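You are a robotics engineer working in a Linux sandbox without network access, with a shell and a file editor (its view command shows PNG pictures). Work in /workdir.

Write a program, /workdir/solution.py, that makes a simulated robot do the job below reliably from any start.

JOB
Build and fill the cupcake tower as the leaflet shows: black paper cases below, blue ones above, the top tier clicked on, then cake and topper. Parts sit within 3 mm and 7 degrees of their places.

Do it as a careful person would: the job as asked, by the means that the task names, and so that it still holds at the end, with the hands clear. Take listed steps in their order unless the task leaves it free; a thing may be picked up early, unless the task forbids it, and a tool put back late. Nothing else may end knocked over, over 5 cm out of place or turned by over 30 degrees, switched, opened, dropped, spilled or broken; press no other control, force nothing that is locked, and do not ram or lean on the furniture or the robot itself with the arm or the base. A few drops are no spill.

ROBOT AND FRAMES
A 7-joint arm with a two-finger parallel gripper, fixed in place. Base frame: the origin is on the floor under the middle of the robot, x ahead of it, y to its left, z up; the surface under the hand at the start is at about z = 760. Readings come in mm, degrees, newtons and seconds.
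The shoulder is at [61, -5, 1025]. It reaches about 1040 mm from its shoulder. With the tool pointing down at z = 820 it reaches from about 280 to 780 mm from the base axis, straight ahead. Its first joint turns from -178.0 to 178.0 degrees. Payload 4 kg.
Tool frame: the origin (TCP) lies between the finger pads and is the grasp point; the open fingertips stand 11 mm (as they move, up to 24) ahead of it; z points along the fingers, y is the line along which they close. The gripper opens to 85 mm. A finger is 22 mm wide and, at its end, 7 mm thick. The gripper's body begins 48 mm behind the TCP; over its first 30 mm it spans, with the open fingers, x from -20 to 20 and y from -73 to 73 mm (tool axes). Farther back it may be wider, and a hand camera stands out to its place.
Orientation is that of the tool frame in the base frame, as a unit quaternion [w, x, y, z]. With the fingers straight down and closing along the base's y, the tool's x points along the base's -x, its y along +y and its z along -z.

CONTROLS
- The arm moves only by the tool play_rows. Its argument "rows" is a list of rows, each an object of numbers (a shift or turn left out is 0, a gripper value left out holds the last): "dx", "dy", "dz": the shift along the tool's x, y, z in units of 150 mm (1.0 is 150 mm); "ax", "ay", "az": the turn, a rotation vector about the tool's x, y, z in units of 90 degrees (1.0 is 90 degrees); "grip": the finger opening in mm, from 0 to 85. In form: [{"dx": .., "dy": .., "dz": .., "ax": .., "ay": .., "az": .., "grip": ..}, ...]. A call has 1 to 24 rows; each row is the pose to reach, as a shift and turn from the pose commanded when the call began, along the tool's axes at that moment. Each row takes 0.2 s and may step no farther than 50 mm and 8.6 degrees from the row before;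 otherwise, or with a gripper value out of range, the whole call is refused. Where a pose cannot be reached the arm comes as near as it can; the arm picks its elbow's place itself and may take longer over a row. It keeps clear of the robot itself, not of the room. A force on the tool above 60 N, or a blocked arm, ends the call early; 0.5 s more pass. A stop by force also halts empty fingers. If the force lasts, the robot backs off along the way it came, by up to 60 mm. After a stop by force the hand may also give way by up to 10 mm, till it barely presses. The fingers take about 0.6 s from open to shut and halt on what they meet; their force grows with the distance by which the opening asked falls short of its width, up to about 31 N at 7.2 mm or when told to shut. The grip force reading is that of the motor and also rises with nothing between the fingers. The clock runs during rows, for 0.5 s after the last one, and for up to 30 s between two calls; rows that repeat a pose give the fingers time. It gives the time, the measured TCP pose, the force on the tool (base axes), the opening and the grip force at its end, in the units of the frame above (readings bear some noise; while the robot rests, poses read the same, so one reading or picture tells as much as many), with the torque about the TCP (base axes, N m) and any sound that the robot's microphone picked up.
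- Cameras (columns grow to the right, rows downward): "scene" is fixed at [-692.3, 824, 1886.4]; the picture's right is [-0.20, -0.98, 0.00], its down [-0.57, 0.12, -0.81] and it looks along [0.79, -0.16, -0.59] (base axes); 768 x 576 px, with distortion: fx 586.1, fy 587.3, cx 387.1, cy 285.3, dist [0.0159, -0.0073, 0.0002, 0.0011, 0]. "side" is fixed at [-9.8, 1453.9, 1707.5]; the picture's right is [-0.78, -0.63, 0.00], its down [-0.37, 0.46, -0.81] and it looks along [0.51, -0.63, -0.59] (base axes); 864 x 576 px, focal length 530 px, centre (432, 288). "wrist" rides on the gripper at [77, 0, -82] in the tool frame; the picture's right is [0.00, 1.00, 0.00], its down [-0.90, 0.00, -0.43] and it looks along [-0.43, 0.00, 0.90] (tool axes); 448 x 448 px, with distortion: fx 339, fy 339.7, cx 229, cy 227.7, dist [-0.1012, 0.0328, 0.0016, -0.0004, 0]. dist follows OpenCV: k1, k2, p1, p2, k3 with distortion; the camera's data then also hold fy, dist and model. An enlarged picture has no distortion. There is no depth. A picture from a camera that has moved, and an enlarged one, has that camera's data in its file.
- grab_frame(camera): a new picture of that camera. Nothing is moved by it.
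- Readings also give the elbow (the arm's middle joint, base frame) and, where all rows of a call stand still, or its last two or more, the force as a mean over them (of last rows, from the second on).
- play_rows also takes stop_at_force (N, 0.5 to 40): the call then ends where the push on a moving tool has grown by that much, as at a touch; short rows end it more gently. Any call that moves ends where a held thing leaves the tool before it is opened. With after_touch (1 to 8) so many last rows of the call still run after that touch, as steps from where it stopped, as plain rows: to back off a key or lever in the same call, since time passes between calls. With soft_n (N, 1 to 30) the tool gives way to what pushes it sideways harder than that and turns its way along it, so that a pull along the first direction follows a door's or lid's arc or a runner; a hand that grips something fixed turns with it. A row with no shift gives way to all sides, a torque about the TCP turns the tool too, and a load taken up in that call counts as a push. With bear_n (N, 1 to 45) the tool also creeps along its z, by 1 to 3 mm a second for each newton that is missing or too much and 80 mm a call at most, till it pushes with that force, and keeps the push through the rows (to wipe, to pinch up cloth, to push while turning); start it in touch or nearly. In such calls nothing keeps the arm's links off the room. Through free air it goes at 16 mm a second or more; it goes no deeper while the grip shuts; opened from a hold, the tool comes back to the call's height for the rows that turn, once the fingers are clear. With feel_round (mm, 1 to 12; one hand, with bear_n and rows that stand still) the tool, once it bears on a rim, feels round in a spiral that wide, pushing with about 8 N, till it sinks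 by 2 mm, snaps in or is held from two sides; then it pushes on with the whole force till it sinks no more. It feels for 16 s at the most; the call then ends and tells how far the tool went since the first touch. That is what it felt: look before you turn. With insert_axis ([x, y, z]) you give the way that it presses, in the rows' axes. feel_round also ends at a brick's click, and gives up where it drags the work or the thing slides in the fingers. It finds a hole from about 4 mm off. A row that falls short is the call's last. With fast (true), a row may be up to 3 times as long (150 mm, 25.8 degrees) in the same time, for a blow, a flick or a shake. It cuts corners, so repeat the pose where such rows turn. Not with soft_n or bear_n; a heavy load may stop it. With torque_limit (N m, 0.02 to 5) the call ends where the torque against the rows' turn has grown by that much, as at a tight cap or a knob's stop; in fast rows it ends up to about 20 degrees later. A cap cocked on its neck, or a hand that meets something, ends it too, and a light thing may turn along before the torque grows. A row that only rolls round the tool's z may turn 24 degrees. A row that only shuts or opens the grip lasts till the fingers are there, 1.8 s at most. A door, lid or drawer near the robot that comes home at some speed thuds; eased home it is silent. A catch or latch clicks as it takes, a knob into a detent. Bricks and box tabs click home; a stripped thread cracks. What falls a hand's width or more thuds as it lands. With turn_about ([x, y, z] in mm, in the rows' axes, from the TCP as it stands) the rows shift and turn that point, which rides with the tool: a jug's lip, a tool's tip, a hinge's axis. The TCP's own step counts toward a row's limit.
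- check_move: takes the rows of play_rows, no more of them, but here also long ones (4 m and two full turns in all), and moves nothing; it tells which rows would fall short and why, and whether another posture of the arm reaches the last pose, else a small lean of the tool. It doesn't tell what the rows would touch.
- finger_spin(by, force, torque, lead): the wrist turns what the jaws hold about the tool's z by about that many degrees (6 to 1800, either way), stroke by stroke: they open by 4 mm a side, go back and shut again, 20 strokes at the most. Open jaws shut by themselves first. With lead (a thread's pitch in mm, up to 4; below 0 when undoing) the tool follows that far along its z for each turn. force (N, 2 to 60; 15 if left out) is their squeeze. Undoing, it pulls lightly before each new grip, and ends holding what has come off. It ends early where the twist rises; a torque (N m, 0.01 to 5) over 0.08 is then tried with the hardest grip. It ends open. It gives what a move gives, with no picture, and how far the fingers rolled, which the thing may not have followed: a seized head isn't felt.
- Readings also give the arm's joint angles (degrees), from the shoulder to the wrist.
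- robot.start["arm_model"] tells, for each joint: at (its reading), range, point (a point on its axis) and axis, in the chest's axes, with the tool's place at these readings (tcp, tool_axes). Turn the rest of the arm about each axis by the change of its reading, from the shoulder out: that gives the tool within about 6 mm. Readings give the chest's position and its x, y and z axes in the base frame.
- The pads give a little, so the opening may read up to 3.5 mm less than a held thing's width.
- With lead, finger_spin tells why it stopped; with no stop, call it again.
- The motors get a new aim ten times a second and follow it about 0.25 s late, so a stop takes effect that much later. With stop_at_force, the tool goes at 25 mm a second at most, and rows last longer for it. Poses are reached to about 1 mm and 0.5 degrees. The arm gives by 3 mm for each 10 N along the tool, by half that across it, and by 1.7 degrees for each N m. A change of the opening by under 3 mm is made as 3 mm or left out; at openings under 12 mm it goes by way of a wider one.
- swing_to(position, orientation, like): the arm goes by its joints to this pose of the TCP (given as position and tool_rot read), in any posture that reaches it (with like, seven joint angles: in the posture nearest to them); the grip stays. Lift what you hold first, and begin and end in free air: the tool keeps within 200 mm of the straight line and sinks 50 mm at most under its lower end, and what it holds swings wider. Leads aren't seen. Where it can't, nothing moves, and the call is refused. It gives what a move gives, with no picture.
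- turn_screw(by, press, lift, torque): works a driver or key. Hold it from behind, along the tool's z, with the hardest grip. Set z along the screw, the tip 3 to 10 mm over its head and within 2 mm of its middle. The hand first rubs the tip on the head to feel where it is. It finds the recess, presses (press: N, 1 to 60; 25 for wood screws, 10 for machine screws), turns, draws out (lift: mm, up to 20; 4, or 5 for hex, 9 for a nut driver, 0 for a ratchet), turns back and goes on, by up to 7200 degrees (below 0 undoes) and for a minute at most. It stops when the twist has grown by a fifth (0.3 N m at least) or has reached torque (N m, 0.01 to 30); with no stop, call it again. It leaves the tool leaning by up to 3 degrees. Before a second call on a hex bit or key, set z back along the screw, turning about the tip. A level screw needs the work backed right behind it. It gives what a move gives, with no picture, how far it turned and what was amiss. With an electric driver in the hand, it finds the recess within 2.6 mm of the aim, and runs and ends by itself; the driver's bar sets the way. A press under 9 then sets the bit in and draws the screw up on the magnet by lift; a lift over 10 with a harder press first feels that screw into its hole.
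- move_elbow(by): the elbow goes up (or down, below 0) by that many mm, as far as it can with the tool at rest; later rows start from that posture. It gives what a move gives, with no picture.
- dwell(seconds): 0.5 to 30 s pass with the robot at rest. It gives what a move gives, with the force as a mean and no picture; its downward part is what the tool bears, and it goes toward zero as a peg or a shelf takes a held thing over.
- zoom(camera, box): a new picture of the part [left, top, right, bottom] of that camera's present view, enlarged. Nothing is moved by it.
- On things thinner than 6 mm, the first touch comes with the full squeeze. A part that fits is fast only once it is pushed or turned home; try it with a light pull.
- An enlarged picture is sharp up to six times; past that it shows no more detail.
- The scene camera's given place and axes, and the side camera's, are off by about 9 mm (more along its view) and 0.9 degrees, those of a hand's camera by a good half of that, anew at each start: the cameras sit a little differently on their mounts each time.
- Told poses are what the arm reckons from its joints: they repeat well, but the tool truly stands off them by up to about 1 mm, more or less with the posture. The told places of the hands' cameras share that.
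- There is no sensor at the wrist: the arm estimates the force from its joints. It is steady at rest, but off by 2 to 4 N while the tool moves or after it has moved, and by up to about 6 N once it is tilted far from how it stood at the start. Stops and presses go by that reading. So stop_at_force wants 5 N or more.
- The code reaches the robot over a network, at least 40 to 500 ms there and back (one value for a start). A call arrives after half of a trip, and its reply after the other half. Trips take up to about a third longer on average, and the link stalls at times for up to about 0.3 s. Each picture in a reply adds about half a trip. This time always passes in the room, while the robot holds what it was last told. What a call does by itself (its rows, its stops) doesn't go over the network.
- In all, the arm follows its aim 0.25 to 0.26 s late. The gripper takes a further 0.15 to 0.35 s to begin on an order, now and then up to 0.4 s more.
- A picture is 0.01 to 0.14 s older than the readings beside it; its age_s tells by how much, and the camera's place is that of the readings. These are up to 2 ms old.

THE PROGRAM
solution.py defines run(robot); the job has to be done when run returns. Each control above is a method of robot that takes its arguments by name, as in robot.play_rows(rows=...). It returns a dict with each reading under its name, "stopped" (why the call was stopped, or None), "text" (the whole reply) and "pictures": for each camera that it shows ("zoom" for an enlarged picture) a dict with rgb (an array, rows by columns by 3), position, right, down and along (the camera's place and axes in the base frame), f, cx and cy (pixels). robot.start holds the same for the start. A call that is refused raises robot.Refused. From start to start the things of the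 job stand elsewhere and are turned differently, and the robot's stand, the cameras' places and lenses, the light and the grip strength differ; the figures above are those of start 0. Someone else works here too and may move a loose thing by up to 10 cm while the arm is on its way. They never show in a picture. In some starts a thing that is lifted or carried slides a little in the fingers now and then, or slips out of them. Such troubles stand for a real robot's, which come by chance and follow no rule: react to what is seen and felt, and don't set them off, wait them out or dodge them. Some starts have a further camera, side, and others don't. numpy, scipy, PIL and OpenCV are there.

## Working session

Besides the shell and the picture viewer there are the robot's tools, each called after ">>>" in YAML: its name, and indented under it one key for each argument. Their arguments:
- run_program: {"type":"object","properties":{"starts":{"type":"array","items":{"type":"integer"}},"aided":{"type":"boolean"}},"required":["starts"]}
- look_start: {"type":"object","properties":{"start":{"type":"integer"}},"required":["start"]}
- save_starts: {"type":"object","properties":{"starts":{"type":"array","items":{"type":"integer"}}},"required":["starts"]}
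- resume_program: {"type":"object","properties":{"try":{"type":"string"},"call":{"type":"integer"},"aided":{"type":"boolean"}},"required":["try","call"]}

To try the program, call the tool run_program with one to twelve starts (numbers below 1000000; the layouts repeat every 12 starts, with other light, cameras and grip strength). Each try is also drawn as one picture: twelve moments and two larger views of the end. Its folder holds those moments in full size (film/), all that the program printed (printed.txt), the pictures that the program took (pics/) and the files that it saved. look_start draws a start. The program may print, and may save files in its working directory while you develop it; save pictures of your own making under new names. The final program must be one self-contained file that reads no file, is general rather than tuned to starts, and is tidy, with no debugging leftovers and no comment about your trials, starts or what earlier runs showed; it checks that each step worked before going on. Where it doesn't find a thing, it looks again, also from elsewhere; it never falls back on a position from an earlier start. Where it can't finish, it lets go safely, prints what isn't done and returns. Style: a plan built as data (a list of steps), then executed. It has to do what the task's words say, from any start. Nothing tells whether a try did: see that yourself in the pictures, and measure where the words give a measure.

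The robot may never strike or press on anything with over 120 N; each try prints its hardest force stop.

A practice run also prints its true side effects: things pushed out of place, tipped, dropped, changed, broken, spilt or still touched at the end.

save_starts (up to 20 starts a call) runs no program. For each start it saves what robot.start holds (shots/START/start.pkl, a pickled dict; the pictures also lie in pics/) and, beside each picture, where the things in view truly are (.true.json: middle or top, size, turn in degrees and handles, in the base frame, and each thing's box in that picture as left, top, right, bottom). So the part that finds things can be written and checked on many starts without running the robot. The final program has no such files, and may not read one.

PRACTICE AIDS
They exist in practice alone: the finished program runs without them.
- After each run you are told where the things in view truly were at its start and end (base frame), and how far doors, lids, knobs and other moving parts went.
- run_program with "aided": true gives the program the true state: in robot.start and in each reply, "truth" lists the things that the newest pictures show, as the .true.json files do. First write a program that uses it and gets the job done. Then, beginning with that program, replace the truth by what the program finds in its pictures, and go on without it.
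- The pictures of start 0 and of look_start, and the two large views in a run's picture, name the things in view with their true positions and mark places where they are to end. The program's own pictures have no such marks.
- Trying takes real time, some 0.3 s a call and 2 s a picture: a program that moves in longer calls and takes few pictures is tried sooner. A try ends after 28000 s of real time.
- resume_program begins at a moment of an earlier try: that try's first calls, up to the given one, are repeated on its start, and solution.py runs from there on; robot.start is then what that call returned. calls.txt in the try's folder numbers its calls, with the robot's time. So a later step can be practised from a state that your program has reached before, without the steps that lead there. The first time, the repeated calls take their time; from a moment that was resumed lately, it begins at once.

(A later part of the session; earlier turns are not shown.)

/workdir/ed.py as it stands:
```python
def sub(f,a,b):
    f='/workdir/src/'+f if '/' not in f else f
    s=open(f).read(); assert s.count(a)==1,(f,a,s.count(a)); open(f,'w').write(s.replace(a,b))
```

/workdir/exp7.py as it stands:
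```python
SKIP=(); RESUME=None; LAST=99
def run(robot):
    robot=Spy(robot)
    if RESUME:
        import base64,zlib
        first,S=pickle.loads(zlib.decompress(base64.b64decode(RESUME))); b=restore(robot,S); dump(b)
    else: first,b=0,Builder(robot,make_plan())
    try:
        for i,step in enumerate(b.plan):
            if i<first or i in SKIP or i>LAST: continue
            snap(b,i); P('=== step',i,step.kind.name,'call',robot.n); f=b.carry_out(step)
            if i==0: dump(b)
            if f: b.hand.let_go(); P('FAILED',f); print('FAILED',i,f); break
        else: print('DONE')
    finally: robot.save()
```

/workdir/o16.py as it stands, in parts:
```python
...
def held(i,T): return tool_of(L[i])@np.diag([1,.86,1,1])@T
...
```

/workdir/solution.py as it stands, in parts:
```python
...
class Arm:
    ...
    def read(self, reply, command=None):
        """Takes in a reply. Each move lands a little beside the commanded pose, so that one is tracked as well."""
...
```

```bash
cd /workdir && ls && cat build.py && cat tr.sh && wc -l src/*.py
```

```text
afters.pkl
build.py
cal006s.pkl
cup.pkl
cup2.pkl
dev.py
e1.py
e2.py
e3.py
e4.py
e5.py
e6.py
ed.py
exp1.py
exp10.py
exp11.py
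exp12.py
exp13.py
exp14.py
exp15.py
exp16.py
exp17.py
exp18.py
exp19.py
exp2.py
exp3.py
exp4.py
exp5.py
exp6.py
exp7.py
exp8.py
exp9.py
explib.py
fake.py
fake1.py
final_v1.py
lg.py
light.pkl
lint.py
loads.pkl
m0.npy
m2.py
measure.py
mont.py
o1.py
o10.py
o11.py
o12.py
o13.py
o14.py
o15.py
o16.py
o17.py
o18.py
o2.py
o20.py
o21.py
o22.py
o23.py
o24.py
o25.py
o26.py
o27.py
o28.py
o29.py
o3.py
o30.py
o31.py
o32.py
o33.py
o34.py
o35.py
o36.py
o37.py
o38.py
o39.py
o4.out
o4.py
o40.py
o41.py
o42.py
o43.py
o44.py
o45.py
o46.py
o47.py
o48.py
o49.py
o5.py
o50.py
o51.py
o52.py
o53.py
o54.py
o55.py
o56.py
o57.py
o6.py
o60.py
o61.py
o62.py
o63.py
o64.py
o65.py
o66.out
o66.py
o67.py
o68.py
o69.py
o7.py
o70.py
o71.py
o72.py
o73.py
o74.py
o75.py
o76.py
o77.py
o78.py
o79.py
o8.py
o80.py
o81.py
o82.pkl
o82.py
o83.py
o84.pkl
o84.py
o84o.pkl
o84x.pkl
o84y.pkl
o84z.pkl
o85.py
o86.py
o87.pkl
o87.py
o88.py
o89.py
o9.py
o90.py
off.py
pics
raw.sh
resume.py
runs
shots
sl.sh
solution.py
src
src_bak1
src_bak2
src_bak3
src_bak4
src_bak5
src_bak6
src_bak7
src_bak8
start0
surv
tr.sh
v
vid.py
import glob,re,sys
s=''.join(open(f).read() for f in sorted(glob.glob('/workdir/src/*.py')))
if not sys.argv[1:]: s=''.join(l for l in s.splitlines(True) if not re.match(r'\s*(P\(|DEBUG\(|TAG\[0\])',l))
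for f in sys.argv[1:]: s+='\n\n'+open(f).read()
open('/workdir/solution.py','w').write(s.rstrip()+'\n')
#!/bin/bash
# troubles and oddities of a run: tr.sh RUN
for d in /workdir/runs/$1*; do echo "## $(basename $d): $(cat $d/printed.txt | tail -1)"
awk '/^=== step/{s=$3; c=$NF} /TROUBLE|FAILED|DROP/{print "  s" s "@" c, $0} /^judge/{n[s]++; if(n[s]>1) print "  s" s, "again", $0} /^dragged/{printf "  s%s dragged %.1f\n", s, $2}' $d/log.txt | cut -c1-130 | uniq -c | sed -E 's/^ +1 //; s/^ +//'
done
  110 src/a_geom.py
   77 src/b_shape.py
  132 src/c_kinds.py
  191 src/d_view.py
   90 src/e_fit.py
  155 src/f_find.py
  255 src/g_arm.py
  202 src/h_eyes.py
  580 src/i_build.py
 1792 total
```

```bash
cd /workdir && cat src/h_eyes.py
```

```text
# ---------------------------------------------------------------- looking

class Eyes:
    """Takes pictures, and keeps the room's things where the pictures show them."""

    def __init__(self, robot, arm, room):
        self.robot, self.arm, self.room = robot, arm, room
        self.mount, self.white = np.eye(4), None
        self.wrist = robot.start["pictures"]["wrist"]
        self.outlooks = itertools.cycle([(50, 33), (105, 20), (25, 36), (75, 38), (125, 25)])

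    def picture(self, camera, box):
        return self.robot.zoom(camera=camera, box=[int(edge) for edge in box])["pictures"]["zoom"]

    def view(self, thing=None, margin=12.0):
        """What the hand's camera sees, enlarged round the thing."""
        size = np.array(self.wrist["rgb"].shape[1::-1])
        box, blur = (0, 0, *size), 4.0
        if thing is not None:
            p = apply(inv(self.arm.pose @ LENS @ self.mount), thing.middle)
            half = int(np.clip(self.wrist["f"] * (thing.kind.size + margin) / p[2], 40, size.min() / 2))
            centre = np.clip([self.wrist["cx"], self.wrist["cy"]] + self.wrist["f"] * p[:2] / p[2], half, size - half)
            box, blur = (*(centre - half), *(centre + half)), 2.3 * size[0] / (thing.kind.size + margin)
        fingers = [apply(self.arm.pose, corners) for corners in finger_corners(self.arm.opening)]
        return View(self.picture("wrist", box), self.mount, fingers, self.white, blur)

    def aim(self, target, turn, slant, distance):
        """Brings the camera to look at the target, so far off the vertical, and turned from looking away from the robot."""
        yaw = bearing(target - self.arm.shoulder) + turn
        upright = tool((0, 0, 0), yaw, heading(yaw - 90) * (slant - angle_between(LENS[:3, 2], Z)))
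        camera = upright @ LENS
        for farther in (0, 60, -60, 120, -120):
            goal = self.arm.within_reach(placed(upright, target - (distance + farther) * camera[:3, 2] - camera[:3, 3]), 180)
            if self.room.clearance([goal], self.arm.balls(WIDE))[0] > 20 and self.arm.route(goal) is not None:
                self.arm.travel(goal)
                self.arm.grip(WIDE)
                return True
        return False

    def views_from(self, stations, thing=None):
        return [self.view(thing) for station in stations if self.aim(*station)]

    def places_to_try(self):
        """Where the fixed cameras show something like the bottom tier; then all round."""
        level = Z * self.room.level
        places = around(level + self.arm.shoulder * [1, 1, 0], 900, 10)
        places = places[(norm(places - level) > 250) & (places[:, 0] > -200)]
        for camera, picture in self.robot.start["pictures"].items():
            if camera != "wrist":
                views = [View(self.picture(camera, (0, 0, *picture["rgb"].shape[1::-1])))]
                yield from (T[:3, 3] for T in guesses(views, BOTTOM, places, 2))
        yield from (level + 600 * heading(angle) for angle in (45, 15, -15, -45, 75, -75))

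    def find_table(self):
        """Finds the bottom tier and the leaflet; the tier also tells how the camera sits on the hand."""
        for place in self.places_to_try():
            for _ in range(2):
                first = self.views_from([(place + Z * 28, -70, 25, 420)])
                for T in guesses(first, BOTTOM, around(place, 220, 8), 1):
                    self.white, place = first[0].white, T[:3, 3]
                    if refine(first, BOTTOM, T, [], (15, 15, 15, 1, 1, 8), (14, 8, 4, 2))[1] > .4:
                        tier = self.calibrate(T)
                        if tier is not None:
                            return tier
        raise Trouble("the bottom tier is not to be seen")

    def calibrate(self, T):
        target = T[:3, 3] + Z * 28
        stations = [(-90, 40, 340), (-90, 25, 210), (-140, 5, 330), (180, 0, 330),
                    (160, 25, 210), (140, 15, 330), (90, 35, 340), (60, 25, 210)]
        views = self.views_from([(target, *station) for station in stations])
        T, met, mount = fit(views, BOTTOM, T, T, [15, 15, 10, 0, 0, 8], (18, 10, 5, 2.5, 1.2), mount=self.mount)
        table, clear = leaflet_foot(views, T[:3, 3])
        if len(views) < 4 or met < .6 or clear < .4:
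            return None
        self.mount, self.room.level, self.room.table = mount, T[2, 3], table
        T = T @ spin(60 * peg_scores(views, T @ pose(Z * 36), (0, 60, 120)).argmax())
        return Thing(BOTTOM, T @ spin(180 * (T[:3, 1] @ table[:3, 1] < 0)), seated=True)

    def grounds(self, views, seated):
        """Where loose parts may be, on the table and on the tiers, with the views in which the tower doesn't mislead."""
        places = np.vstack([apply(self.room.table, STRIP.reshape(-1, 3) + Z * z) for z in (0, BOARD)])
        grounds = [([view.without(seated) for view in views], places)]
        for tier in (thing for thing in seated if thing.kind in (BOTTOM, MIDDLE)):
            radius, _, top = tier.kind.solids[0]
            higher = [thing for thing in seated if thing.pose[2, 3] > tier.pose[2, 3]]
            places = around(apply(tier.pose, Z * (top - 2)), radius, GRID)
            grounds.append(([view.without(higher, tier) for view in views], places))
        return grounds

    def survey(self, kinds):
        """Looks over the table for loose parts of these kinds, from more sides while some are missing or doubtful."""
        room, views = self.room, []
        loose, seated = ([thing for thing in room.things if thing.seated == state] for state in (False, True))
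        targets = [apply(room.table, [x, -170, 20]) for x in (-440, -160, 160, 440)]
        for turn, slant in itertools.islice(self.outlooks, 2):
            views += self.views_from([(target, turn, slant, 400) for target in targets] +
                                     [(target, -turn, slant, 400) for target in targets[::-1]])
            loose, doubtful = find(self.grounds(views, seated), Counter(kinds), seated, loose)
            P('survey', len(kinds), len(loose), len(doubtful))
            if len(loose) == len(kinds):
                break
        room.things = seated + loose + doubtful
        self.map_cloth([view.without(room.things) for view in views])

    def map_cloth(self, views):
        points = apply(self.room.table, STRIP + Z * BOARD / 2)
        unseen = ~np.any([view.shows(view.project(points)) for view in views], axis=0)
        nearest = tuple(distance_transform_edt(unseen, return_distances=False, return_indices=True))
        bare = np.pad(share(views, points, CLOTH)[nearest] > .5, 1)
        inside = np.where(bare, distance_transform_edt(bare) - .5, .5 - distance_transform_edt(~bare))
        self.room.cloth = GRID * inside[1:-1, 1:-1]

    def measure(self, thing, views, slack, reaches=(6, 3, 1.5, 1)):
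        """Fits a thing anew; tells whether it was there (None if it is hidden). Of a seated one only the edges count."""
        others = [other for other in self.room.things + self.arm.carried() if other is not thing]
        T, met = refine(views, thing.kind, thing.pose, others, slack, reaches)
        seen = met > .45 if thing.seated else met > .55 and rate(views, thing.kind, T, np.zeros((1, 3)), False, 41)[0] > .45
        DEBUG('measure', thing.kind.name, T, thing.pose, met, rate(views, thing.kind, T, np.zeros((1, 3)), False, 41)[0])
        if seen:
            thing.pose = T
        return None if np.isnan(met) else bool(seen)

    def inspect(self, thing, views=()):
        """Measures a thing from two sides, taking the views that are lacking; tells whether it was there."""
        others = [other for other in self.room.things if other is not thing]

        def worth(turn):
            toward = heading(bearing(thing.middle - self.arm.shoulder) + turn)
            sight = thing.middle + np.arange(30, 200, 10)[:, None] * unit(Z - toward)
            across = [abs(np.cross(toward, heading(bearing(thing.middle - view.eye)))[2]) for view in views]
            return min([20] + [other.distance(sight).min() for other in others]) + 12 * sum(across)

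        views, turns = list(views), [-45, 45, -70, 70, -95, 95, -125, 125]
        while turns and len(views) < 2:
            turn = max(turns, key=worth)
            turns.remove(turn)
            views += self.views_from([(thing.middle, turn, 45 if abs(turn) < 100 else 30, 240 + thing.kind.size)], thing)
        near, far = ((3, 3, 3, 4, 4, 4), (5, 2.5, 1.2, 1)), ((6, 6, 8, 8, 8, 10), (13, 8, 4, 2, 1))
        if thing.kind.twins_of(thing.pose):
            ways = [refine(views, thing.kind, T, others, *near)[0] for T in [thing.pose, *thing.kind.twins_of(thing.pose)]]
            P('twins', [round(float(sharpness(views, thing.kind, T)), 4) for T in ways])
            thing.pose = max(ways, key=lambda T: sharpness(views, thing.kind, T))
        return self.measure(thing, views, *near) or self.measure(thing, views, *far)

    def slide_of(self, views, held):
        """How far the held part has slid down, going by its colours; and how well they then fit."""
        slides = np.arange(-4, 16, .5)
        scores = rate(views, held.kind, held.pose, -slides[:, None] * Z, False, 121)
        P('slide', slides[scores.argmax()], scores.max().round(2))
        return slides[scores.argmax()], scores.max()

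    def measure_slide(self):
        """Follows the held part if it has slid down in the fingers; tells whether it is there."""
        held = self.arm.carried()[0]
        slide, score = self.slide_of([self.view(held, 18)], held)
        if score > .5 and abs(slide) > 1:
            self.arm.load.pose = inv(self.arm.pose) @ raised(held.pose, -slide)
        return score > .5

    def measure_load(self, hold):
        """Sees how the held part, maybe squashed, slid or swung, sits in the fingers; gives the view if it is there."""
        arm = self.arm
        held = arm.carried()[0]
        views = [self.view(held, 18)]
        pads = placed(arm.pose, apply(held.pose, Z * hold.height))
        squash = min((arm.opening + 1) / hold.width, 1) if held.kind.soft else 1
        squashing = arm.pose @ np.diag([1, squash, 1, 1]) @ inv(arm.pose)
        others = [other for other in self.room.things if norm(other.middle - held.middle) < 220]
        rolling = np.array([0, 0, 0, 8, 0, 8]) * (len(hold.rolls) > 1)
        near = (rolling + [.8, .4, 2.5, .7, 2.5, 1.5], (4, 2, 1, 1))
        rolled = ([1, .5, 2.5, 3, 4, 2], (5, 3, 2, 1, 1))
        far = (rolling + [4, .5, 8, 5 if held.kind.soft else 1, 10, 4], (13, 8, 4, 2, 1))

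        def attempt(start, slack, reaches):
            T, met, _ = fit(views, held.kind, squashing @ start, pads, slack, reaches, others)
            DEBUG('load', held.kind.name, inv(arm.pose) @ mended(inv(squashing) @ T), arm.load.pose, met, 0)
            return met, mended(inv(squashing) @ T)

        def mishaps():
            """Where else it may be, how good a fit makes it needless to try there, and how much better it has to fit."""
            if held.kind in (CHOCOLATE, VANILLA):
                yield held.pose, rolled, .9, .07
            if met < .8:
                yield raised(held.pose, -self.slide_of(views, held)[0]), near, .8, .12
            yield held.pose, far, .8, .12
            for swing in (20, -20, 40, -40, 60, -60):
                yield nudged(held.pose, pads, [0, 0, 0, 0, swing, 0]), far, .6, .12

        met, T = attempt(held.pose, *near)
        for start, scope, enough, gain in mishaps():
            if met < enough:
                moved = attempt(start, *scope)
                met, T = moved if moved[0] > max(met + gain, .55) else (met, T)
        if met < .45:
            return None
        if held.kind.soft and tilt_of(T) > 45:      # how it is rolled counts only once it is upright
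            T = aligned(placed(held.pose, T[:3, 3]), T[:3, 2])
        arm.load.pose = inv(arm.pose) @ T
        return views
```

```bash
cd /workdir && cp -r src src_bak9 && python3 - <<'E'
from ed import sub
sub('h_eyes.py','yield held.pose, rolled, .9, .07','yield held.pose, rolled, .9, .04')
E
python3 build.py dev.py exp7.py && python3 -c "import ast;ast.parse(open('solution.py').read())"; cat src/i_build.py
```

```text
# ---------------------------------------------------------------- the plan

@dataclass
class Joint:
    depth: float        # how far the part sinks in
    turns: int          # in how many turns about its axis the part is right; 0: in any
    lean: float         # how far the hand may lean from the part's axis
    keyed: bool = False
    click: bool = False
    wobble: float = 0.0     # how far the part can lean in it


WELL = Joint(WELL_DEPTH, 1, 35)
SQUARE = Joint(PEG_HEIGHT, 4, 20, keyed=True)
SNAP = Joint(9, 0, 20, click=True)
DOWEL = Joint(20, 0, 35)
HOLE = Joint(19, 2, 90, wobble=2)
TABLE = Joint(0, 0, 120)


@dataclass(eq=False)
class Step:
    """Puts a part of a kind on the part of an earlier step, at a seat in that part's frame."""
    kind: Kind
    on: "Step" = None
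    seat: np.ndarray = None
    joint: Joint = None
    clicked: bool = False   # whether its joint has been heard to click
    thing: Thing = None     # the part, once it is seen to sit right


def make_plan():
    """The leaflet's steps, in its order. The bottom tier stays where it stands."""
    bottom = Step(BOTTOM)
    red = Step(RED_PILLAR, bottom, Z * 36, SQUARE)
    lower = [Step(CHOCOLATE, bottom, well + Z * (28 - WELL_DEPTH), WELL) for well in BOTTOM_WELLS]
    middle = Step(MIDDLE, red, Z * 62, SQUARE)
    blue = Step(BLUE_PILLAR, middle, Z * 24, SQUARE)
    upper = [Step(VANILLA, middle, well + Z * (10 - WELL_DEPTH), WELL) for well in MIDDLE_WELLS]
    top = Step(TOP, blue, Z * 62, SNAP)
    cake = Step(CAKE, top, Z * 20, DOWEL)
    topper = Step(TOPPER, cake, Z * 25, HOLE)
    return [bottom, red, *lower, middle, blue, *upper, top, cake, topper]


# ---------------------------------------------------------------- handling

HOVER, LEAST_HOVER = 75.0, 45.0     # how far the hand keeps back before it takes a part, and after it lets go
PITCHES = (0, 10, 18, 26, 35, 45, 55, 65, 78, 90, 100, 110, 120)
BEST_MERIT = 22.0


def backed(T, distance):
    """The tool drawn back along its fingers."""
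    return T @ pose(-Z * distance)


def grasps(thing, hold, most_lean):
    """The ways to take a thing by a hold: (how awkward, the tool's pose in the thing's frame)."""
    up = thing.pose[2, :3]
    pitches = sorted({sign * pitch for pitch in PITCHES if pitch <= most_lean for sign in (1, -1)})
    sides = hold.sides or bearing(up) * (tilt_of(thing.pose) > 4) + np.arange(0, 360, 15)
    for side, pitch, roll, shift in itertools.product(sides, pitches, hold.rolls, hold.shifts):
        for dip in {hold.dip, min(hold.dip, 6) if pitch else hold.dip}:
            tips = pose(Z * hold.height, Y * roll) @ spin(side) @ pose(turn=Y * pitch) @ DOWN @ pose([shift, 0, dip])
            if up @ tips[:3, 2] < -.5:
                hides_stick = thing.kind is TOPPER and pitch > 0
                cost = .35 * abs(pitch) + .1 * abs(roll) + abs(shift) + 3 * (dip < hold.dip) + 6 * hides_stick
                yield cost, backed(tips, tip_reach(hold.width))


class Hand:
    """Takes parts, and puts them down."""

    def __init__(self, arm, eyes, room):
        self.arm, self.eyes, self.room = arm, eyes, room
        self.hold, self.origin, self.vacated = None, None, []

    def merit(self, poses, opening, ignore=(), hover=HOVER):
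        """How well the open hand can come to each pose and go again; minus infinity where it can't."""
        poses, merit = np.asarray(poses), np.full(len(poses), -np.inf)
        ease = np.array([self.arm.ease(backed(poses, distance)) for distance in (0, hover, HOVER)])
        able = ease[:2].min(axis=0) > 0
        if able.any():
            balls = hand_balls(opening)
            gap = np.min([self.room.clearance(backed(poses[able], back), balls, ignore) for back in (0, 22, 45)], axis=0)
            score = .6 * np.minimum(gap / 9, 1) + .4 * np.minimum(ease.min(axis=0)[able] / 22, 1)
            merit[able] = np.where(gap > .8, BEST_MERIT * score, -np.inf)
        return merit

    def turning(self, poses):
        """What it costs to turn the hand to each pose."""
        return .01 * np.abs(wrap(np.array([lean_and_yaw(T)[1] for T in poses]) - lean_and_yaw(self.arm.pose)[1]))

    def choose_grasp(self, thing, seats, joint):
        """The best way to take the thing that also lets it be put on one of the seats: (merit, hold, grasp)."""
        holds = [replace(hold, gape=hold.width + spare) for spare in (20, 9) for hold in thing.kind.holds]
        best = (-np.inf, None, None)
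        for hold, handicap in zip(holds, itertools.count(0, 25)):
            ways = list(grasps(thing, hold, joint.lean)) if seats and best[0] < 2 * BEST_MERIT - handicap else []
            if not ways:
                continue
            poses = thing.pose @ np.array([grasp for _, grasp in ways])
            merits = self.merit(poses, hold.gape, [thing] * (thing.kind is TOPPER)) - self.turning(poses)
            merits -= [cost + handicap for cost, _ in ways]
            for i in np.argsort(-merits):
                if merits[i] + BEST_MERIT <= best[0] + 1:
                    break
                total = merits[i] + self.merit(np.array(seats) @ ways[i][1], hold.width + 12, [thing], LEAST_HOVER + 8).max()
                if total > best[0]:
                    best = (total, hold, ways[i][1])
        return best

    def stands_flat(self, thing):
        """Whether the thing stands upright on the cloth or a board; if so, its pose is set to that."""
        height = thing.pose[2, 3] - self.room.level
        support = 0 if height < BOARD / 2 else BOARD
        flat = tilt_of(thing.pose) < 6 and abs(height - support) < 3.5 and thing.kind is not TOPPER
        if flat:
            thing.pose = raised(aligned(thing.pose, Z), support - height)
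        return flat

    def approach(self, thing, seats, joint):
        """Brings the open hand over the thing and measures it from there; gives the pose in which to take it."""
        arm, eyes, name = self.arm, self.eyes, thing.kind.name
        checked = not self.stands_flat(thing) and eyes.inspect(thing)
        for _ in range(4):
            _, self.hold, grasp = self.choose_grasp(thing, seats, joint)
            if grasp is None:
                raise Trouble(f"the {name} can't be reached")
            hover = backed(thing.pose @ grasp, HOVER)
            arm.grip(min(arm.opening, self.hold.gape))
            arm.travel(hover)
            arm.grip(self.hold.gape)
            TAG[0] = 'hover'
            views = [eyes.view(thing)]
            slack = (4, 4, .7, 1, 1, 5) if self.stands_flat(thing) else (2, 2, 1, 1.5, 1.5, 2)
            if eyes.measure(thing, views, slack) or checked:
                goal = thing.pose @ grasp
                in_line = norm(backed(goal, HOVER)[:3, 3] - hover[:3, 3]) < 9
                if in_line and self.merit([goal], arm.opening, [thing])[0] > -np.inf:
                    return goal
            else:
                checked = eyes.inspect(thing, views)
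                if not checked:
                    break
        raise Trouble(f"the {name} is no longer where it was")

    def take(self, thing, seats, joint):
        """Closes the fingers on the thing, in a way that suits one of the seats."""
        arm = self.arm
        goal = self.approach(thing, seats, joint)
        arm.slide(backed(goal, 55))
        if not arm.feel(goal, 7):
            arm.slide(backed(goal, HOVER))
            raise Trouble(f"the fingers met something on their way to the {thing.kind.name}")
        self.close(thing.kind)
        held = inv(arm.pose) @ thing.pose
        arm.load, self.origin = Thing(thing.kind, pose(-Y * apply(held, Z * self.hold.height)[1]) @ held), thing.pose
        self.room.things.remove(thing)

    def pick(self, thing, seats, joint):
        """Takes the thing and lifts it."""
        arm = self.arm
        self.take(thing, seats, joint)
        if self.stands_flat(thing):
            self.vacated.append(thing.pose[:3, 3])
        in_stand = thing.kind is TOPPER and tilt_of(thing.pose) < 12
        lifted = pose(28 * (thing.pose[:3, 2] if in_stand else Z)) @ arm.command
        for _ in range(3):
            stopped = not self.holds() or arm.slide(lifted, step=7)
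            if stopped or not self.holds() or arm.reply["grip_force"] < .3:
                self.look_at_load()
            if not stopped:
                return
        raise Trouble(f"the {thing.kind.name} didn't come up with the fingers")

    def close(self, kind):
        """Shuts the fingers. On a soft part they can lose their hold before they settle, so the hand stays till they have."""
        for _ in range(6):
            if not self.arm.play([self.arm.command] * (20 if kind.soft else 4), self.hold.squeeze):
                break

    def holds(self):
        """Whether the fingers' readings allow for the part being there; a soft one is held too lightly to be felt."""
        felt = self.arm.reply["grip_force"] > 1 or self.arm.load.kind.soft
        return felt and abs(self.arm.opening - self.hold.width) < 7.5

    def sees_load(self):
        """Measures how the held part sits in the fingers; gives the view, if it is there."""
        TAG[0] = 'load'
        return self.holds() and self.eyes.measure_load(self.hold)

    def look_at_load(self):
        arm, kind = self.arm, self.arm.load.kind
        views = self.sees_load()
        if not views:
            raise Trouble(f"the {kind.name} has slipped")
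        if kind is RED_PILLAR:
            yaws = np.arange(0, 90, 1.5)
            scores = peg_scores(views, arm.pose @ arm.load.pose @ pose(Z * 62.2), yaws)
            P('peg yaw', wrap(yaws[gaussian_filter1d(scores, 2, mode="wrap").argmax()], 90))
            arm.load.pose = arm.load.pose @ spin(wrap(yaws[gaussian_filter1d(scores, 2, mode="wrap").argmax()], 90))

    def lift_clear(self):
        """Draws the held part straight up out of whatever it sits in."""
        arm = self.arm
        higher = [raised(arm.command, height) for height in range(0, 40, 6)]
        clear = self.room.clearance(higher, np.pad(arm.load.hull(), ((0, 0), (0, 1)))) > 4
        if not clear[0]:
            arm.play(higher[1:1 + clear.argmax() if clear.any() else None])

    def carry(self, seats, joint):
        """Carries the held part over the best of the seats; gives that seat's number."""
        arm = self.arm
        for _ in range(3):
            self.lift_clear()
            goals = np.array(seats) @ inv(arm.load.pose)
            merit = self.merit(goals, self.hold.width + 12, hover=LEAST_HOVER) - self.turning(goals)
            merit -= .01 * norm(goals[:, :3, 3] - arm.pose[:3, 3])
            try:
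                for i in np.argsort(-merit)[:8]:
                    if merit[i] > -np.inf and arm.route(raised(goals[i], joint.depth + 25)) is not None:
                        arm.travel(raised(goals[i], joint.depth + 25))
                        return i
                break
            except Slip:
                self.look_at_load()
        raise Trouble(f"the {arm.load.kind.name} can't be brought to its place")

    def hover(self, seats, joint):
        """Carries the held part over a seat, and again if it turns out to sit askew; gives that seat's number."""
        for _ in range(3):
            number, before = self.carry(seats, joint), self.arm.load.pose
            self.look_at_load()
            if norm(turn_of(inv(before) @ self.arm.load.pose)) < 6:
                break
        return number

    def short_of(self, seat):
        """How far the held part is above the seat."""
        return (self.arm.pose @ self.arm.load.pose)[2, 3] - seat[2, 3]

    def lower(self, seat, joint):
        goal = seat @ inv(self.arm.load.pose)
        if self.short_of(seat) > joint.depth + 5:
            self.arm.feel(raised(goal, joint.depth + 4), 8)
        self.arm.feel(raised(goal, -1), 6)
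        P('short', self.short_of(seat))

    def press(self, poses, force):
        self.arm.play(poses, bear_n=force, insert_axis=(self.arm.command[:3, :3].T @ -Z).tolist())

    def turned_on(self, seat, angle):
        """The tool's pose, at its present height, with the held part turned so far from the seat."""
        goal = seat @ spin(angle) @ inv(self.arm.load.pose)
        return raised(goal, self.arm.command[2, 3] - goal[2, 3])

    def work_in(self, seat, joint):
        """Turns the held part on a square peg until that is in, and rocks it if it then binds; gives the turn."""
        way = max((1, -1), key=lambda way: self.arm.ease([self.turned_on(seat, way * a) for a in (35, 70, 105)]).min())
        for angle in way * np.arange(0, 105, 8):
            if angle:
                self.press([self.turned_on(seat, angle - way * back) for back in (6, 4, 2, 0, 0)], 5)
                P('twist', angle, self.short_of(seat))
                if self.short_of(seat) < joint.depth - 2:
                    self.lower(seat @ spin(angle), joint)
            if 3 < self.short_of(seat) < joint.depth - 2.5:
                self.press([self.turned_on(seat, angle - way * back) for back in (1, 3, 1, 0, -1) * 2], 12)
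                P('rock', angle, self.short_of(seat))
            if self.short_of(seat) < joint.depth / 2:
                break
        return angle

    def click_home(self):
        """Presses the held part down; tells whether it was heard to click."""
        for force in (30, 42):
            self.press([self.arm.command] * 10, force)
            if "snap" in self.arm.reply["text"] or "click" in self.arm.reply["text"]:
                return True
        return False

    def release(self, seat):
        """Lets go of the held part and draws back; gives it as a thing in the room."""
        arm = self.arm
        thing = Thing(arm.load.kind, seat)
        arm.grip(max(self.hold.width, arm.opening) + 12)
        arm.load = None
        self.room.things.append(thing)
        arm.slide(backed(arm.command, HOVER if arm.ease([backed(arm.command, HOVER)]) > -1.5 else LEAST_HOVER))
        return thing

    def lean_back(self, thing, joint):
        """Tips a part that leans across its hole over to the wall at which its foot stands; gives it anew."""
        self.take(thing, [aligned(thing.pose, Z)], joint)
        righted = aligned(thing.pose, Z - np.radians(joint.wobble) * heading(bearing(thing.pose[:3, 2])))
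        self.arm.slide(righted @ inv(thing.pose) @ self.arm.command, step=2)
        return self.release(righted)

    def parking(self, thing, boards=True):
        """Places near by where the thing could be left for a moment: on the bare cloth, or where parts stood on a board."""
        room, size = self.room, thing.kind.size
        inland = apply(room.table, STRIP[room.cloth < -size] + Z * BOARD)
        spots = np.vstack([apply(room.table, STRIP[room.cloth > size + 6])] +
                          [inland[norm(inland - place) < 25] for place in self.vacated if boards])
        free = np.min([other.distance(spots + Z * 15) for other in room.things if other is not thing], axis=0)
        worth = np.minimum(free - size, 45) - .1 * np.abs(norm(spots - self.arm.shoulder) - 580)
        worth -= .05 * norm(spots - thing.middle)
        spots, chosen = spots[free > size + 10][np.argsort(-worth[free > size + 10])], []
        while len(spots) and len(chosen) < 4:
            chosen.append(pose(spots[0]))
            spots = spots[norm(spots - spots[0]) > 70]
        return chosen

    def make_ready(self, thing, seats, joint):
        """Sets down a thing that can't go straight to its seat: upright, or else lying a handier way round."""
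        spots = self.parking(thing)
        upright = [spot @ spin(yaw) for spot in spots for yaw in range(0, 360, 15) if thing.kind is not TOPPER]
        rests = upright
        if self.choose_grasp(thing, upright, TABLE)[2] is None:
            self.room.things.remove(thing)
            lying = [Thing(thing.kind, spot @ way @ spin(bearing(way[2]) - bearing(thing.pose[2])))
                     for spot in spots[:2] for rest in thing.kind.rests if 45 < rest[0] < 100
                     for way in stances(thing.kind, rest)[::2]]
            merits = [self.choose_grasp(other, upright[:24] or seats, TABLE if upright else joint)[0] for other in lying]
            rests = [other.pose for other, merit in zip(lying, merits) if merit > max(merits) - 8]
            self.room.things.append(thing)
        self.pick(thing, rests, TABLE)
        rest = rests[self.hover(rests, TABLE)]
        self.lower(rest, TABLE)
        self.release(rest)

    def let_go(self):
        """Empties the hand: a part that is still held is put back where it was taken from."""
        arm = self.arm
        if arm.load is None:
            return
        if self.sees_load() or self.holds() and not arm.load.kind.soft:
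            try:
                self.carry([self.origin], TABLE)
                self.lower(self.origin, TABLE)
            except Trouble:
                arm.feel(raised(arm.command, -self.short_of(pose(Z * self.room.level))), 6)
        self.room.things.remove(self.release(self.origin))


# ---------------------------------------------------------------- building

ATTEMPTS = 8
CLOSE_FIT, FAIR_FIT = (2.9, 5.0), (3.8, 6.5)        # mm and degrees, as seen; a part is first put again if it is just fair


class Builder:
    """Carries out the steps of a plan."""

    def __init__(self, robot, plan):
        self.robot, self.plan, self.room = robot, plan, Room()
        self.arm = Arm(robot, self.room)
        self.eyes = Eyes(robot, self.arm, self.room)
        self.hand = Hand(self.arm, self.eyes, self.room)
        self.sought = False     # whether the tower has been sought anew in the present step

    def survey(self):
        TAG[0] = 'survey'
        self.eyes.survey([step.kind for step in self.plan if step.thing is None])

    def take_stock(self):
        """Finds the bottom tier, and then the other parts."""
        self.room.things = []
        TAG[0] = 'cal'
        self.plan[0].thing = self.eyes.find_table()
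        self.room.things = [self.plan[0].thing]
        self.survey()

    def seats(self, step):
        """The poses in which the step's part is right. The bottom tier sets the turn of all parts."""
        seat = placed(self.plan[0].thing.pose, apply(aligned(step.on.thing.pose, Z), step.seat))
        count = step.joint.turns or 24
        return [aligned(seat, Z) @ spin(360 * k / count) for k in range(count)]

    def aims(self, step):
        """The seats. A part that can wobble is set against the near side of its hole, where it stays more upright."""
        seats = self.seats(step)
        pivot = pose(apply(seats[0], -Z * step.joint.depth))
        lean = pose(turn=step.joint.wobble * unit(np.cross(Z, self.arm.shoulder - pivot[:3, 3])))
        return [pivot @ lean @ inv(pivot) @ seat for seat in seats]

    def gauge(self):
        """The highest part of the tower that shows well where the tower stands."""
        return [step.thing for step in self.plan if step.thing and step.kind in (BOTTOM, MIDDLE, TOP, CAKE)][-1]

    def measure_tower(self, views, slack=2.0):
        gauge = self.gauge()
        before = gauge.pose[:3, 3]
        reaches = [reach for reach in (16, 8, 4, 2, 1, 1) if reach <= 2 * slack]
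        seen = self.eyes.measure(gauge, views, (slack, slack, .5, .3, .3, slack), reaches)
        for thing in self.room.things:
            if thing.seated and thing is not gauge:
                thing.pose = pose(gauge.pose[:3, 3] - before) @ thing.pose
        return seen

    def seek_tower(self):
        """Looks from farther off for a tower that has been shifted or turned."""
        bottom, tower = self.plan[0].thing, [thing for thing in self.room.things if thing.seated]
        views = self.eyes.views_from([(bottom.middle, turn, 35, 460) for turn in (70, -70)])

        def attempt(start):
            parts = [Thing(thing.kind, start @ inv(bottom.pose) @ thing.pose) for thing in tower if thing is not bottom]
            T, met = refine(views, BOTTOM, start, parts, (8, 8, .5, .3, .3, 8), (13, 8, 4, 2, 1))
            P('seek', sh(T), met)
            return np.nan_to_num(met), T

        places = [T[:3, 3] for T in [bottom.pose, *guesses(views, BOTTOM, around(bottom.pose[:3, 3], 130, 6), 1)]]
        starts = [placed(bottom.pose, place) @ spin(yaw) for place in places for yaw in (0, 20, -20)]
        met, T = max(map(attempt, starts), key=lambda found: found[0])
        if met > .45:
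            move = T @ inv(bottom.pose)
            for thing in tower:
                thing.pose = move @ thing.pose

    def candidates(self, step):
        """The loose parts for a step. One at its seat comes first; then one by the tower, which others would hem in."""
        seat, tower = self.seats(step)[0][:3, 3], self.plan[0].thing.middle
        things = [thing for thing in self.room.things if thing.kind is step.kind and not thing.seated]
        return ([thing for thing in things if norm(thing.pose[:3, 3] - seat) < 30] or
                [thing for thing in things if norm((thing.middle - tower)[:2]) < 150] or things)

    def fetch(self, step):
        """Takes up a part for the step, setting it down on the way if the hand needs another grip."""
        seats = self.aims(step)
        for _ in range(4):
            things = self.candidates(step)
            if not things:
                raise Trouble(f"no {step.kind.name} is to be seen")
            merits = [self.hand.choose_grasp(thing, seats, step.joint)[0] for thing in things]
            P('merits', np.round(merits, 1))
            if max(merits) > -np.inf:
                return self.hand.pick(things[np.argmax(merits)], seats, step.joint)
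            self.hand.make_ready(min(things, key=lambda thing: tilt_of(thing.pose)), seats, step.joint)
        raise Trouble(f"the {step.kind.name} can't be taken so that it would go on")

    def even_out(self, seat, angle):
        """Turns the tier under the held pillar till it is square with the bottom one; a twist drags it along."""
        turn = 0.0
        for _ in range(5):
            TAG[0] = 'even'
            seen = self.measure_tower([self.eyes.view()], 4)
            askew = wrap(bearing(self.gauge().pose[:3, 0]) - bearing(self.plan[0].thing.pose[:3, 0]), 90)
            P('dragged', askew)
            if not seen or abs(askew) < 1.2:
                break
            turn = -askew - .7 * np.sign(askew)
            self.arm.play([self.hand.turned_on(seat, angle + turn * part) for part in (.3, .6, 1, 1)])
            angle += turn
        if turn:
            self.arm.slide(self.hand.turned_on(seat, angle - 2 * np.sign(turn)))

    def sight(self, step, number):
        """Measures the tower from where the hand hovers; gives the step's seat of that number."""
        TAG[0] = 'base'
        if self.measure_tower([self.eyes.view()]) is False and not self.sought:
            self.sought = True
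            raise Trouble("the tower isn't where it was")
        return self.aims(step)[number]

    def insert(self, step):
        """Puts the held part into its joint; gives the seat."""
        hand, joint = self.hand, step.joint
        for _ in range(4):
            seat = self.sight(step, hand.hover(self.aims(step), joint))
            hand.lower(seat, joint)
            angle = hand.work_in(seat, joint) if joint.keyed else 0
            if joint.keyed and step.on.kind is MIDDLE and hand.short_of(seat) < 4:
                self.even_out(seat, angle)
            if joint.click and not step.clicked and hand.short_of(seat) < joint.depth - 1.5:
                step.clicked = hand.click_home()
            if hand.hold.squeeze and joint.depth > WELL_DEPTH:
                hand.look_at_load()
            if step.clicked or not joint.click and hand.short_of(seat) < 4:
                return seat
        raise Trouble(f"the {step.kind.name} doesn't go in")

    def thread(self, step):
        """Puts the topper's stick into its hole. The white stick doesn't show over the cake, so it is measured on the way."""
        hand, joint = self.hand, step.joint
        over_cloth = [spot @ spin(yaw) @ placed(hand.origin, Z * 16)
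                      for spot in hand.parking(Thing(step.kind, hand.origin), boards=False) for yaw in range(0, 360, 15)]
        follow = hand.sees_load if hand.hold.rolls[1:] else self.eyes.measure_slide
        for _ in range(4):
            hand.carry(over_cloth or [hand.origin], TABLE)
            hand.look_at_load()
            seat = self.sight(step, hand.carry(self.aims(step), joint))
            if follow():
                hand.lower(raised(seat, joint.depth - 5), TABLE)
                if hand.short_of(seat) < joint.depth - 3 and follow():
                    hand.lower(seat, TABLE)
                    return seat
        raise Trouble(f"the {step.kind.name} doesn't go in")

    def put(self, step):
        """Puts a part in the step's place; gives it, as it is then seen to sit."""
        if step.kind is TOPPER and any(thing.kind is TOPPER and tilt_of(thing.pose) > 45 for thing in self.room.things):
            step = replace(step, joint=replace(step.joint, turns=0))        # a second grip will turn it right
        self.fetch(step)
        thing = self.confirm(self.hand.release((self.thread if step.kind is TOPPER else self.insert)(step)))
        for _ in range(2):
            if step.joint.wobble and step.joint.turns and tilt_of(thing.pose) > step.joint.wobble + 1.7:
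                P('lean back', tilt_of(thing.pose))
                thing = self.confirm(self.hand.lean_back(thing, step.joint))
        return thing

    def confirm(self, thing):
        """Measures a part that has just been let go."""
        TAG[0] = 'after'
        if not self.eyes.inspect(thing, [self.eyes.view(thing)]):
            self.room.things.remove(thing)
            raise Trouble(f"the {thing.kind.name} didn't stay in its place")
        return thing

    def recover(self, step):
        """Empties the hand and looks at everything again; gives the step's part if that is on the tower."""
        self.hand.let_go()
        TAG[0] = 'recover'
        views = self.eyes.views_from([(self.gauge().middle, turn, 35, 380) for turn in (60, -60)])
        if not self.measure_tower(views, 8):
            if self.plan[1].thing is None:
                return self.take_stock()
            self.seek_tower()
        thing = Thing(step.kind, self.seats(step)[0])
        self.room.things = [other for other in self.room.things if other.seated or other.distance(thing.pose[:3, 3]) > 10]
        if self.eyes.inspect(thing):
            self.room.things.append(thing)
            return thing
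        return self.survey()

    def judge(self, step, thing, most_shift, most_turn):
        """Counts the step as done if the thing sits well enough."""
        seat = min(self.seats(step), key=lambda seat: norm(turn_of(inv(seat) @ thing.pose)))
        turn = norm(turn_of(inv(seat) @ thing.pose)) if thing.kind.shows_turn else tilt_of(thing.pose)
        shift = apply(thing.pose, Z * 20) - apply(seat, Z * 20)
        P('judge', shift.round(1), 'turn %.1f' % turn)
        if step.joint is WELL:                      # a case may ride on the well's rim with one side
            shift[2] += WELL_RADIUS * np.sin(np.radians(tilt_of(thing.pose)))
        fits = max(norm(shift[:2]), shift[2], -shift[2] / 2) < most_shift and turn < most_turn
        if fits and step.clicked == step.joint.click:
            thing.pose = placed(aligned(thing.pose, Z), seat[:3, 3])
            thing.seated, step.thing = True, thing
        else:
            print(f"The {thing.kind.name} doesn't sit right yet.")

    def carry_out(self, step):
        """Works on a step until its part is seen to sit right; gives why that failed, or None."""
        trouble, misfits, self.sought = None, 0, False
        for _ in range(ATTEMPTS):
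            try:
                if step.on is None:
                    return self.take_stock()
                thing = self.recover(step) if trouble else None
                self.judge(step, thing or self.put(step), *(CLOSE_FIT if misfits < 2 else FAIR_FIT))
                if step.thing:
                    return None
                trouble, misfits = None, misfits + 1
            except (Trouble, self.robot.Refused) as error:
                P('TROUBLE', error)
                trouble = str(error)
                print(f"Looking again, as {trouble}.")
        return trouble or f"the {step.kind.name} doesn't sit right"


def run(robot):
    plan = make_plan()
    builder = Builder(robot, plan)
    for number, step in enumerate(plan):
        failure = builder.carry_out(step)
        if failure:
            print(f"Stopped, as {failure}. Not done: " + ", ".join(later.kind.name for later in plan[number:]))
            with suppress(Trouble, robot.Refused):
                builder.hand.let_go()
            return
    print("The tower is built, and each part was seen to sit right.")
```

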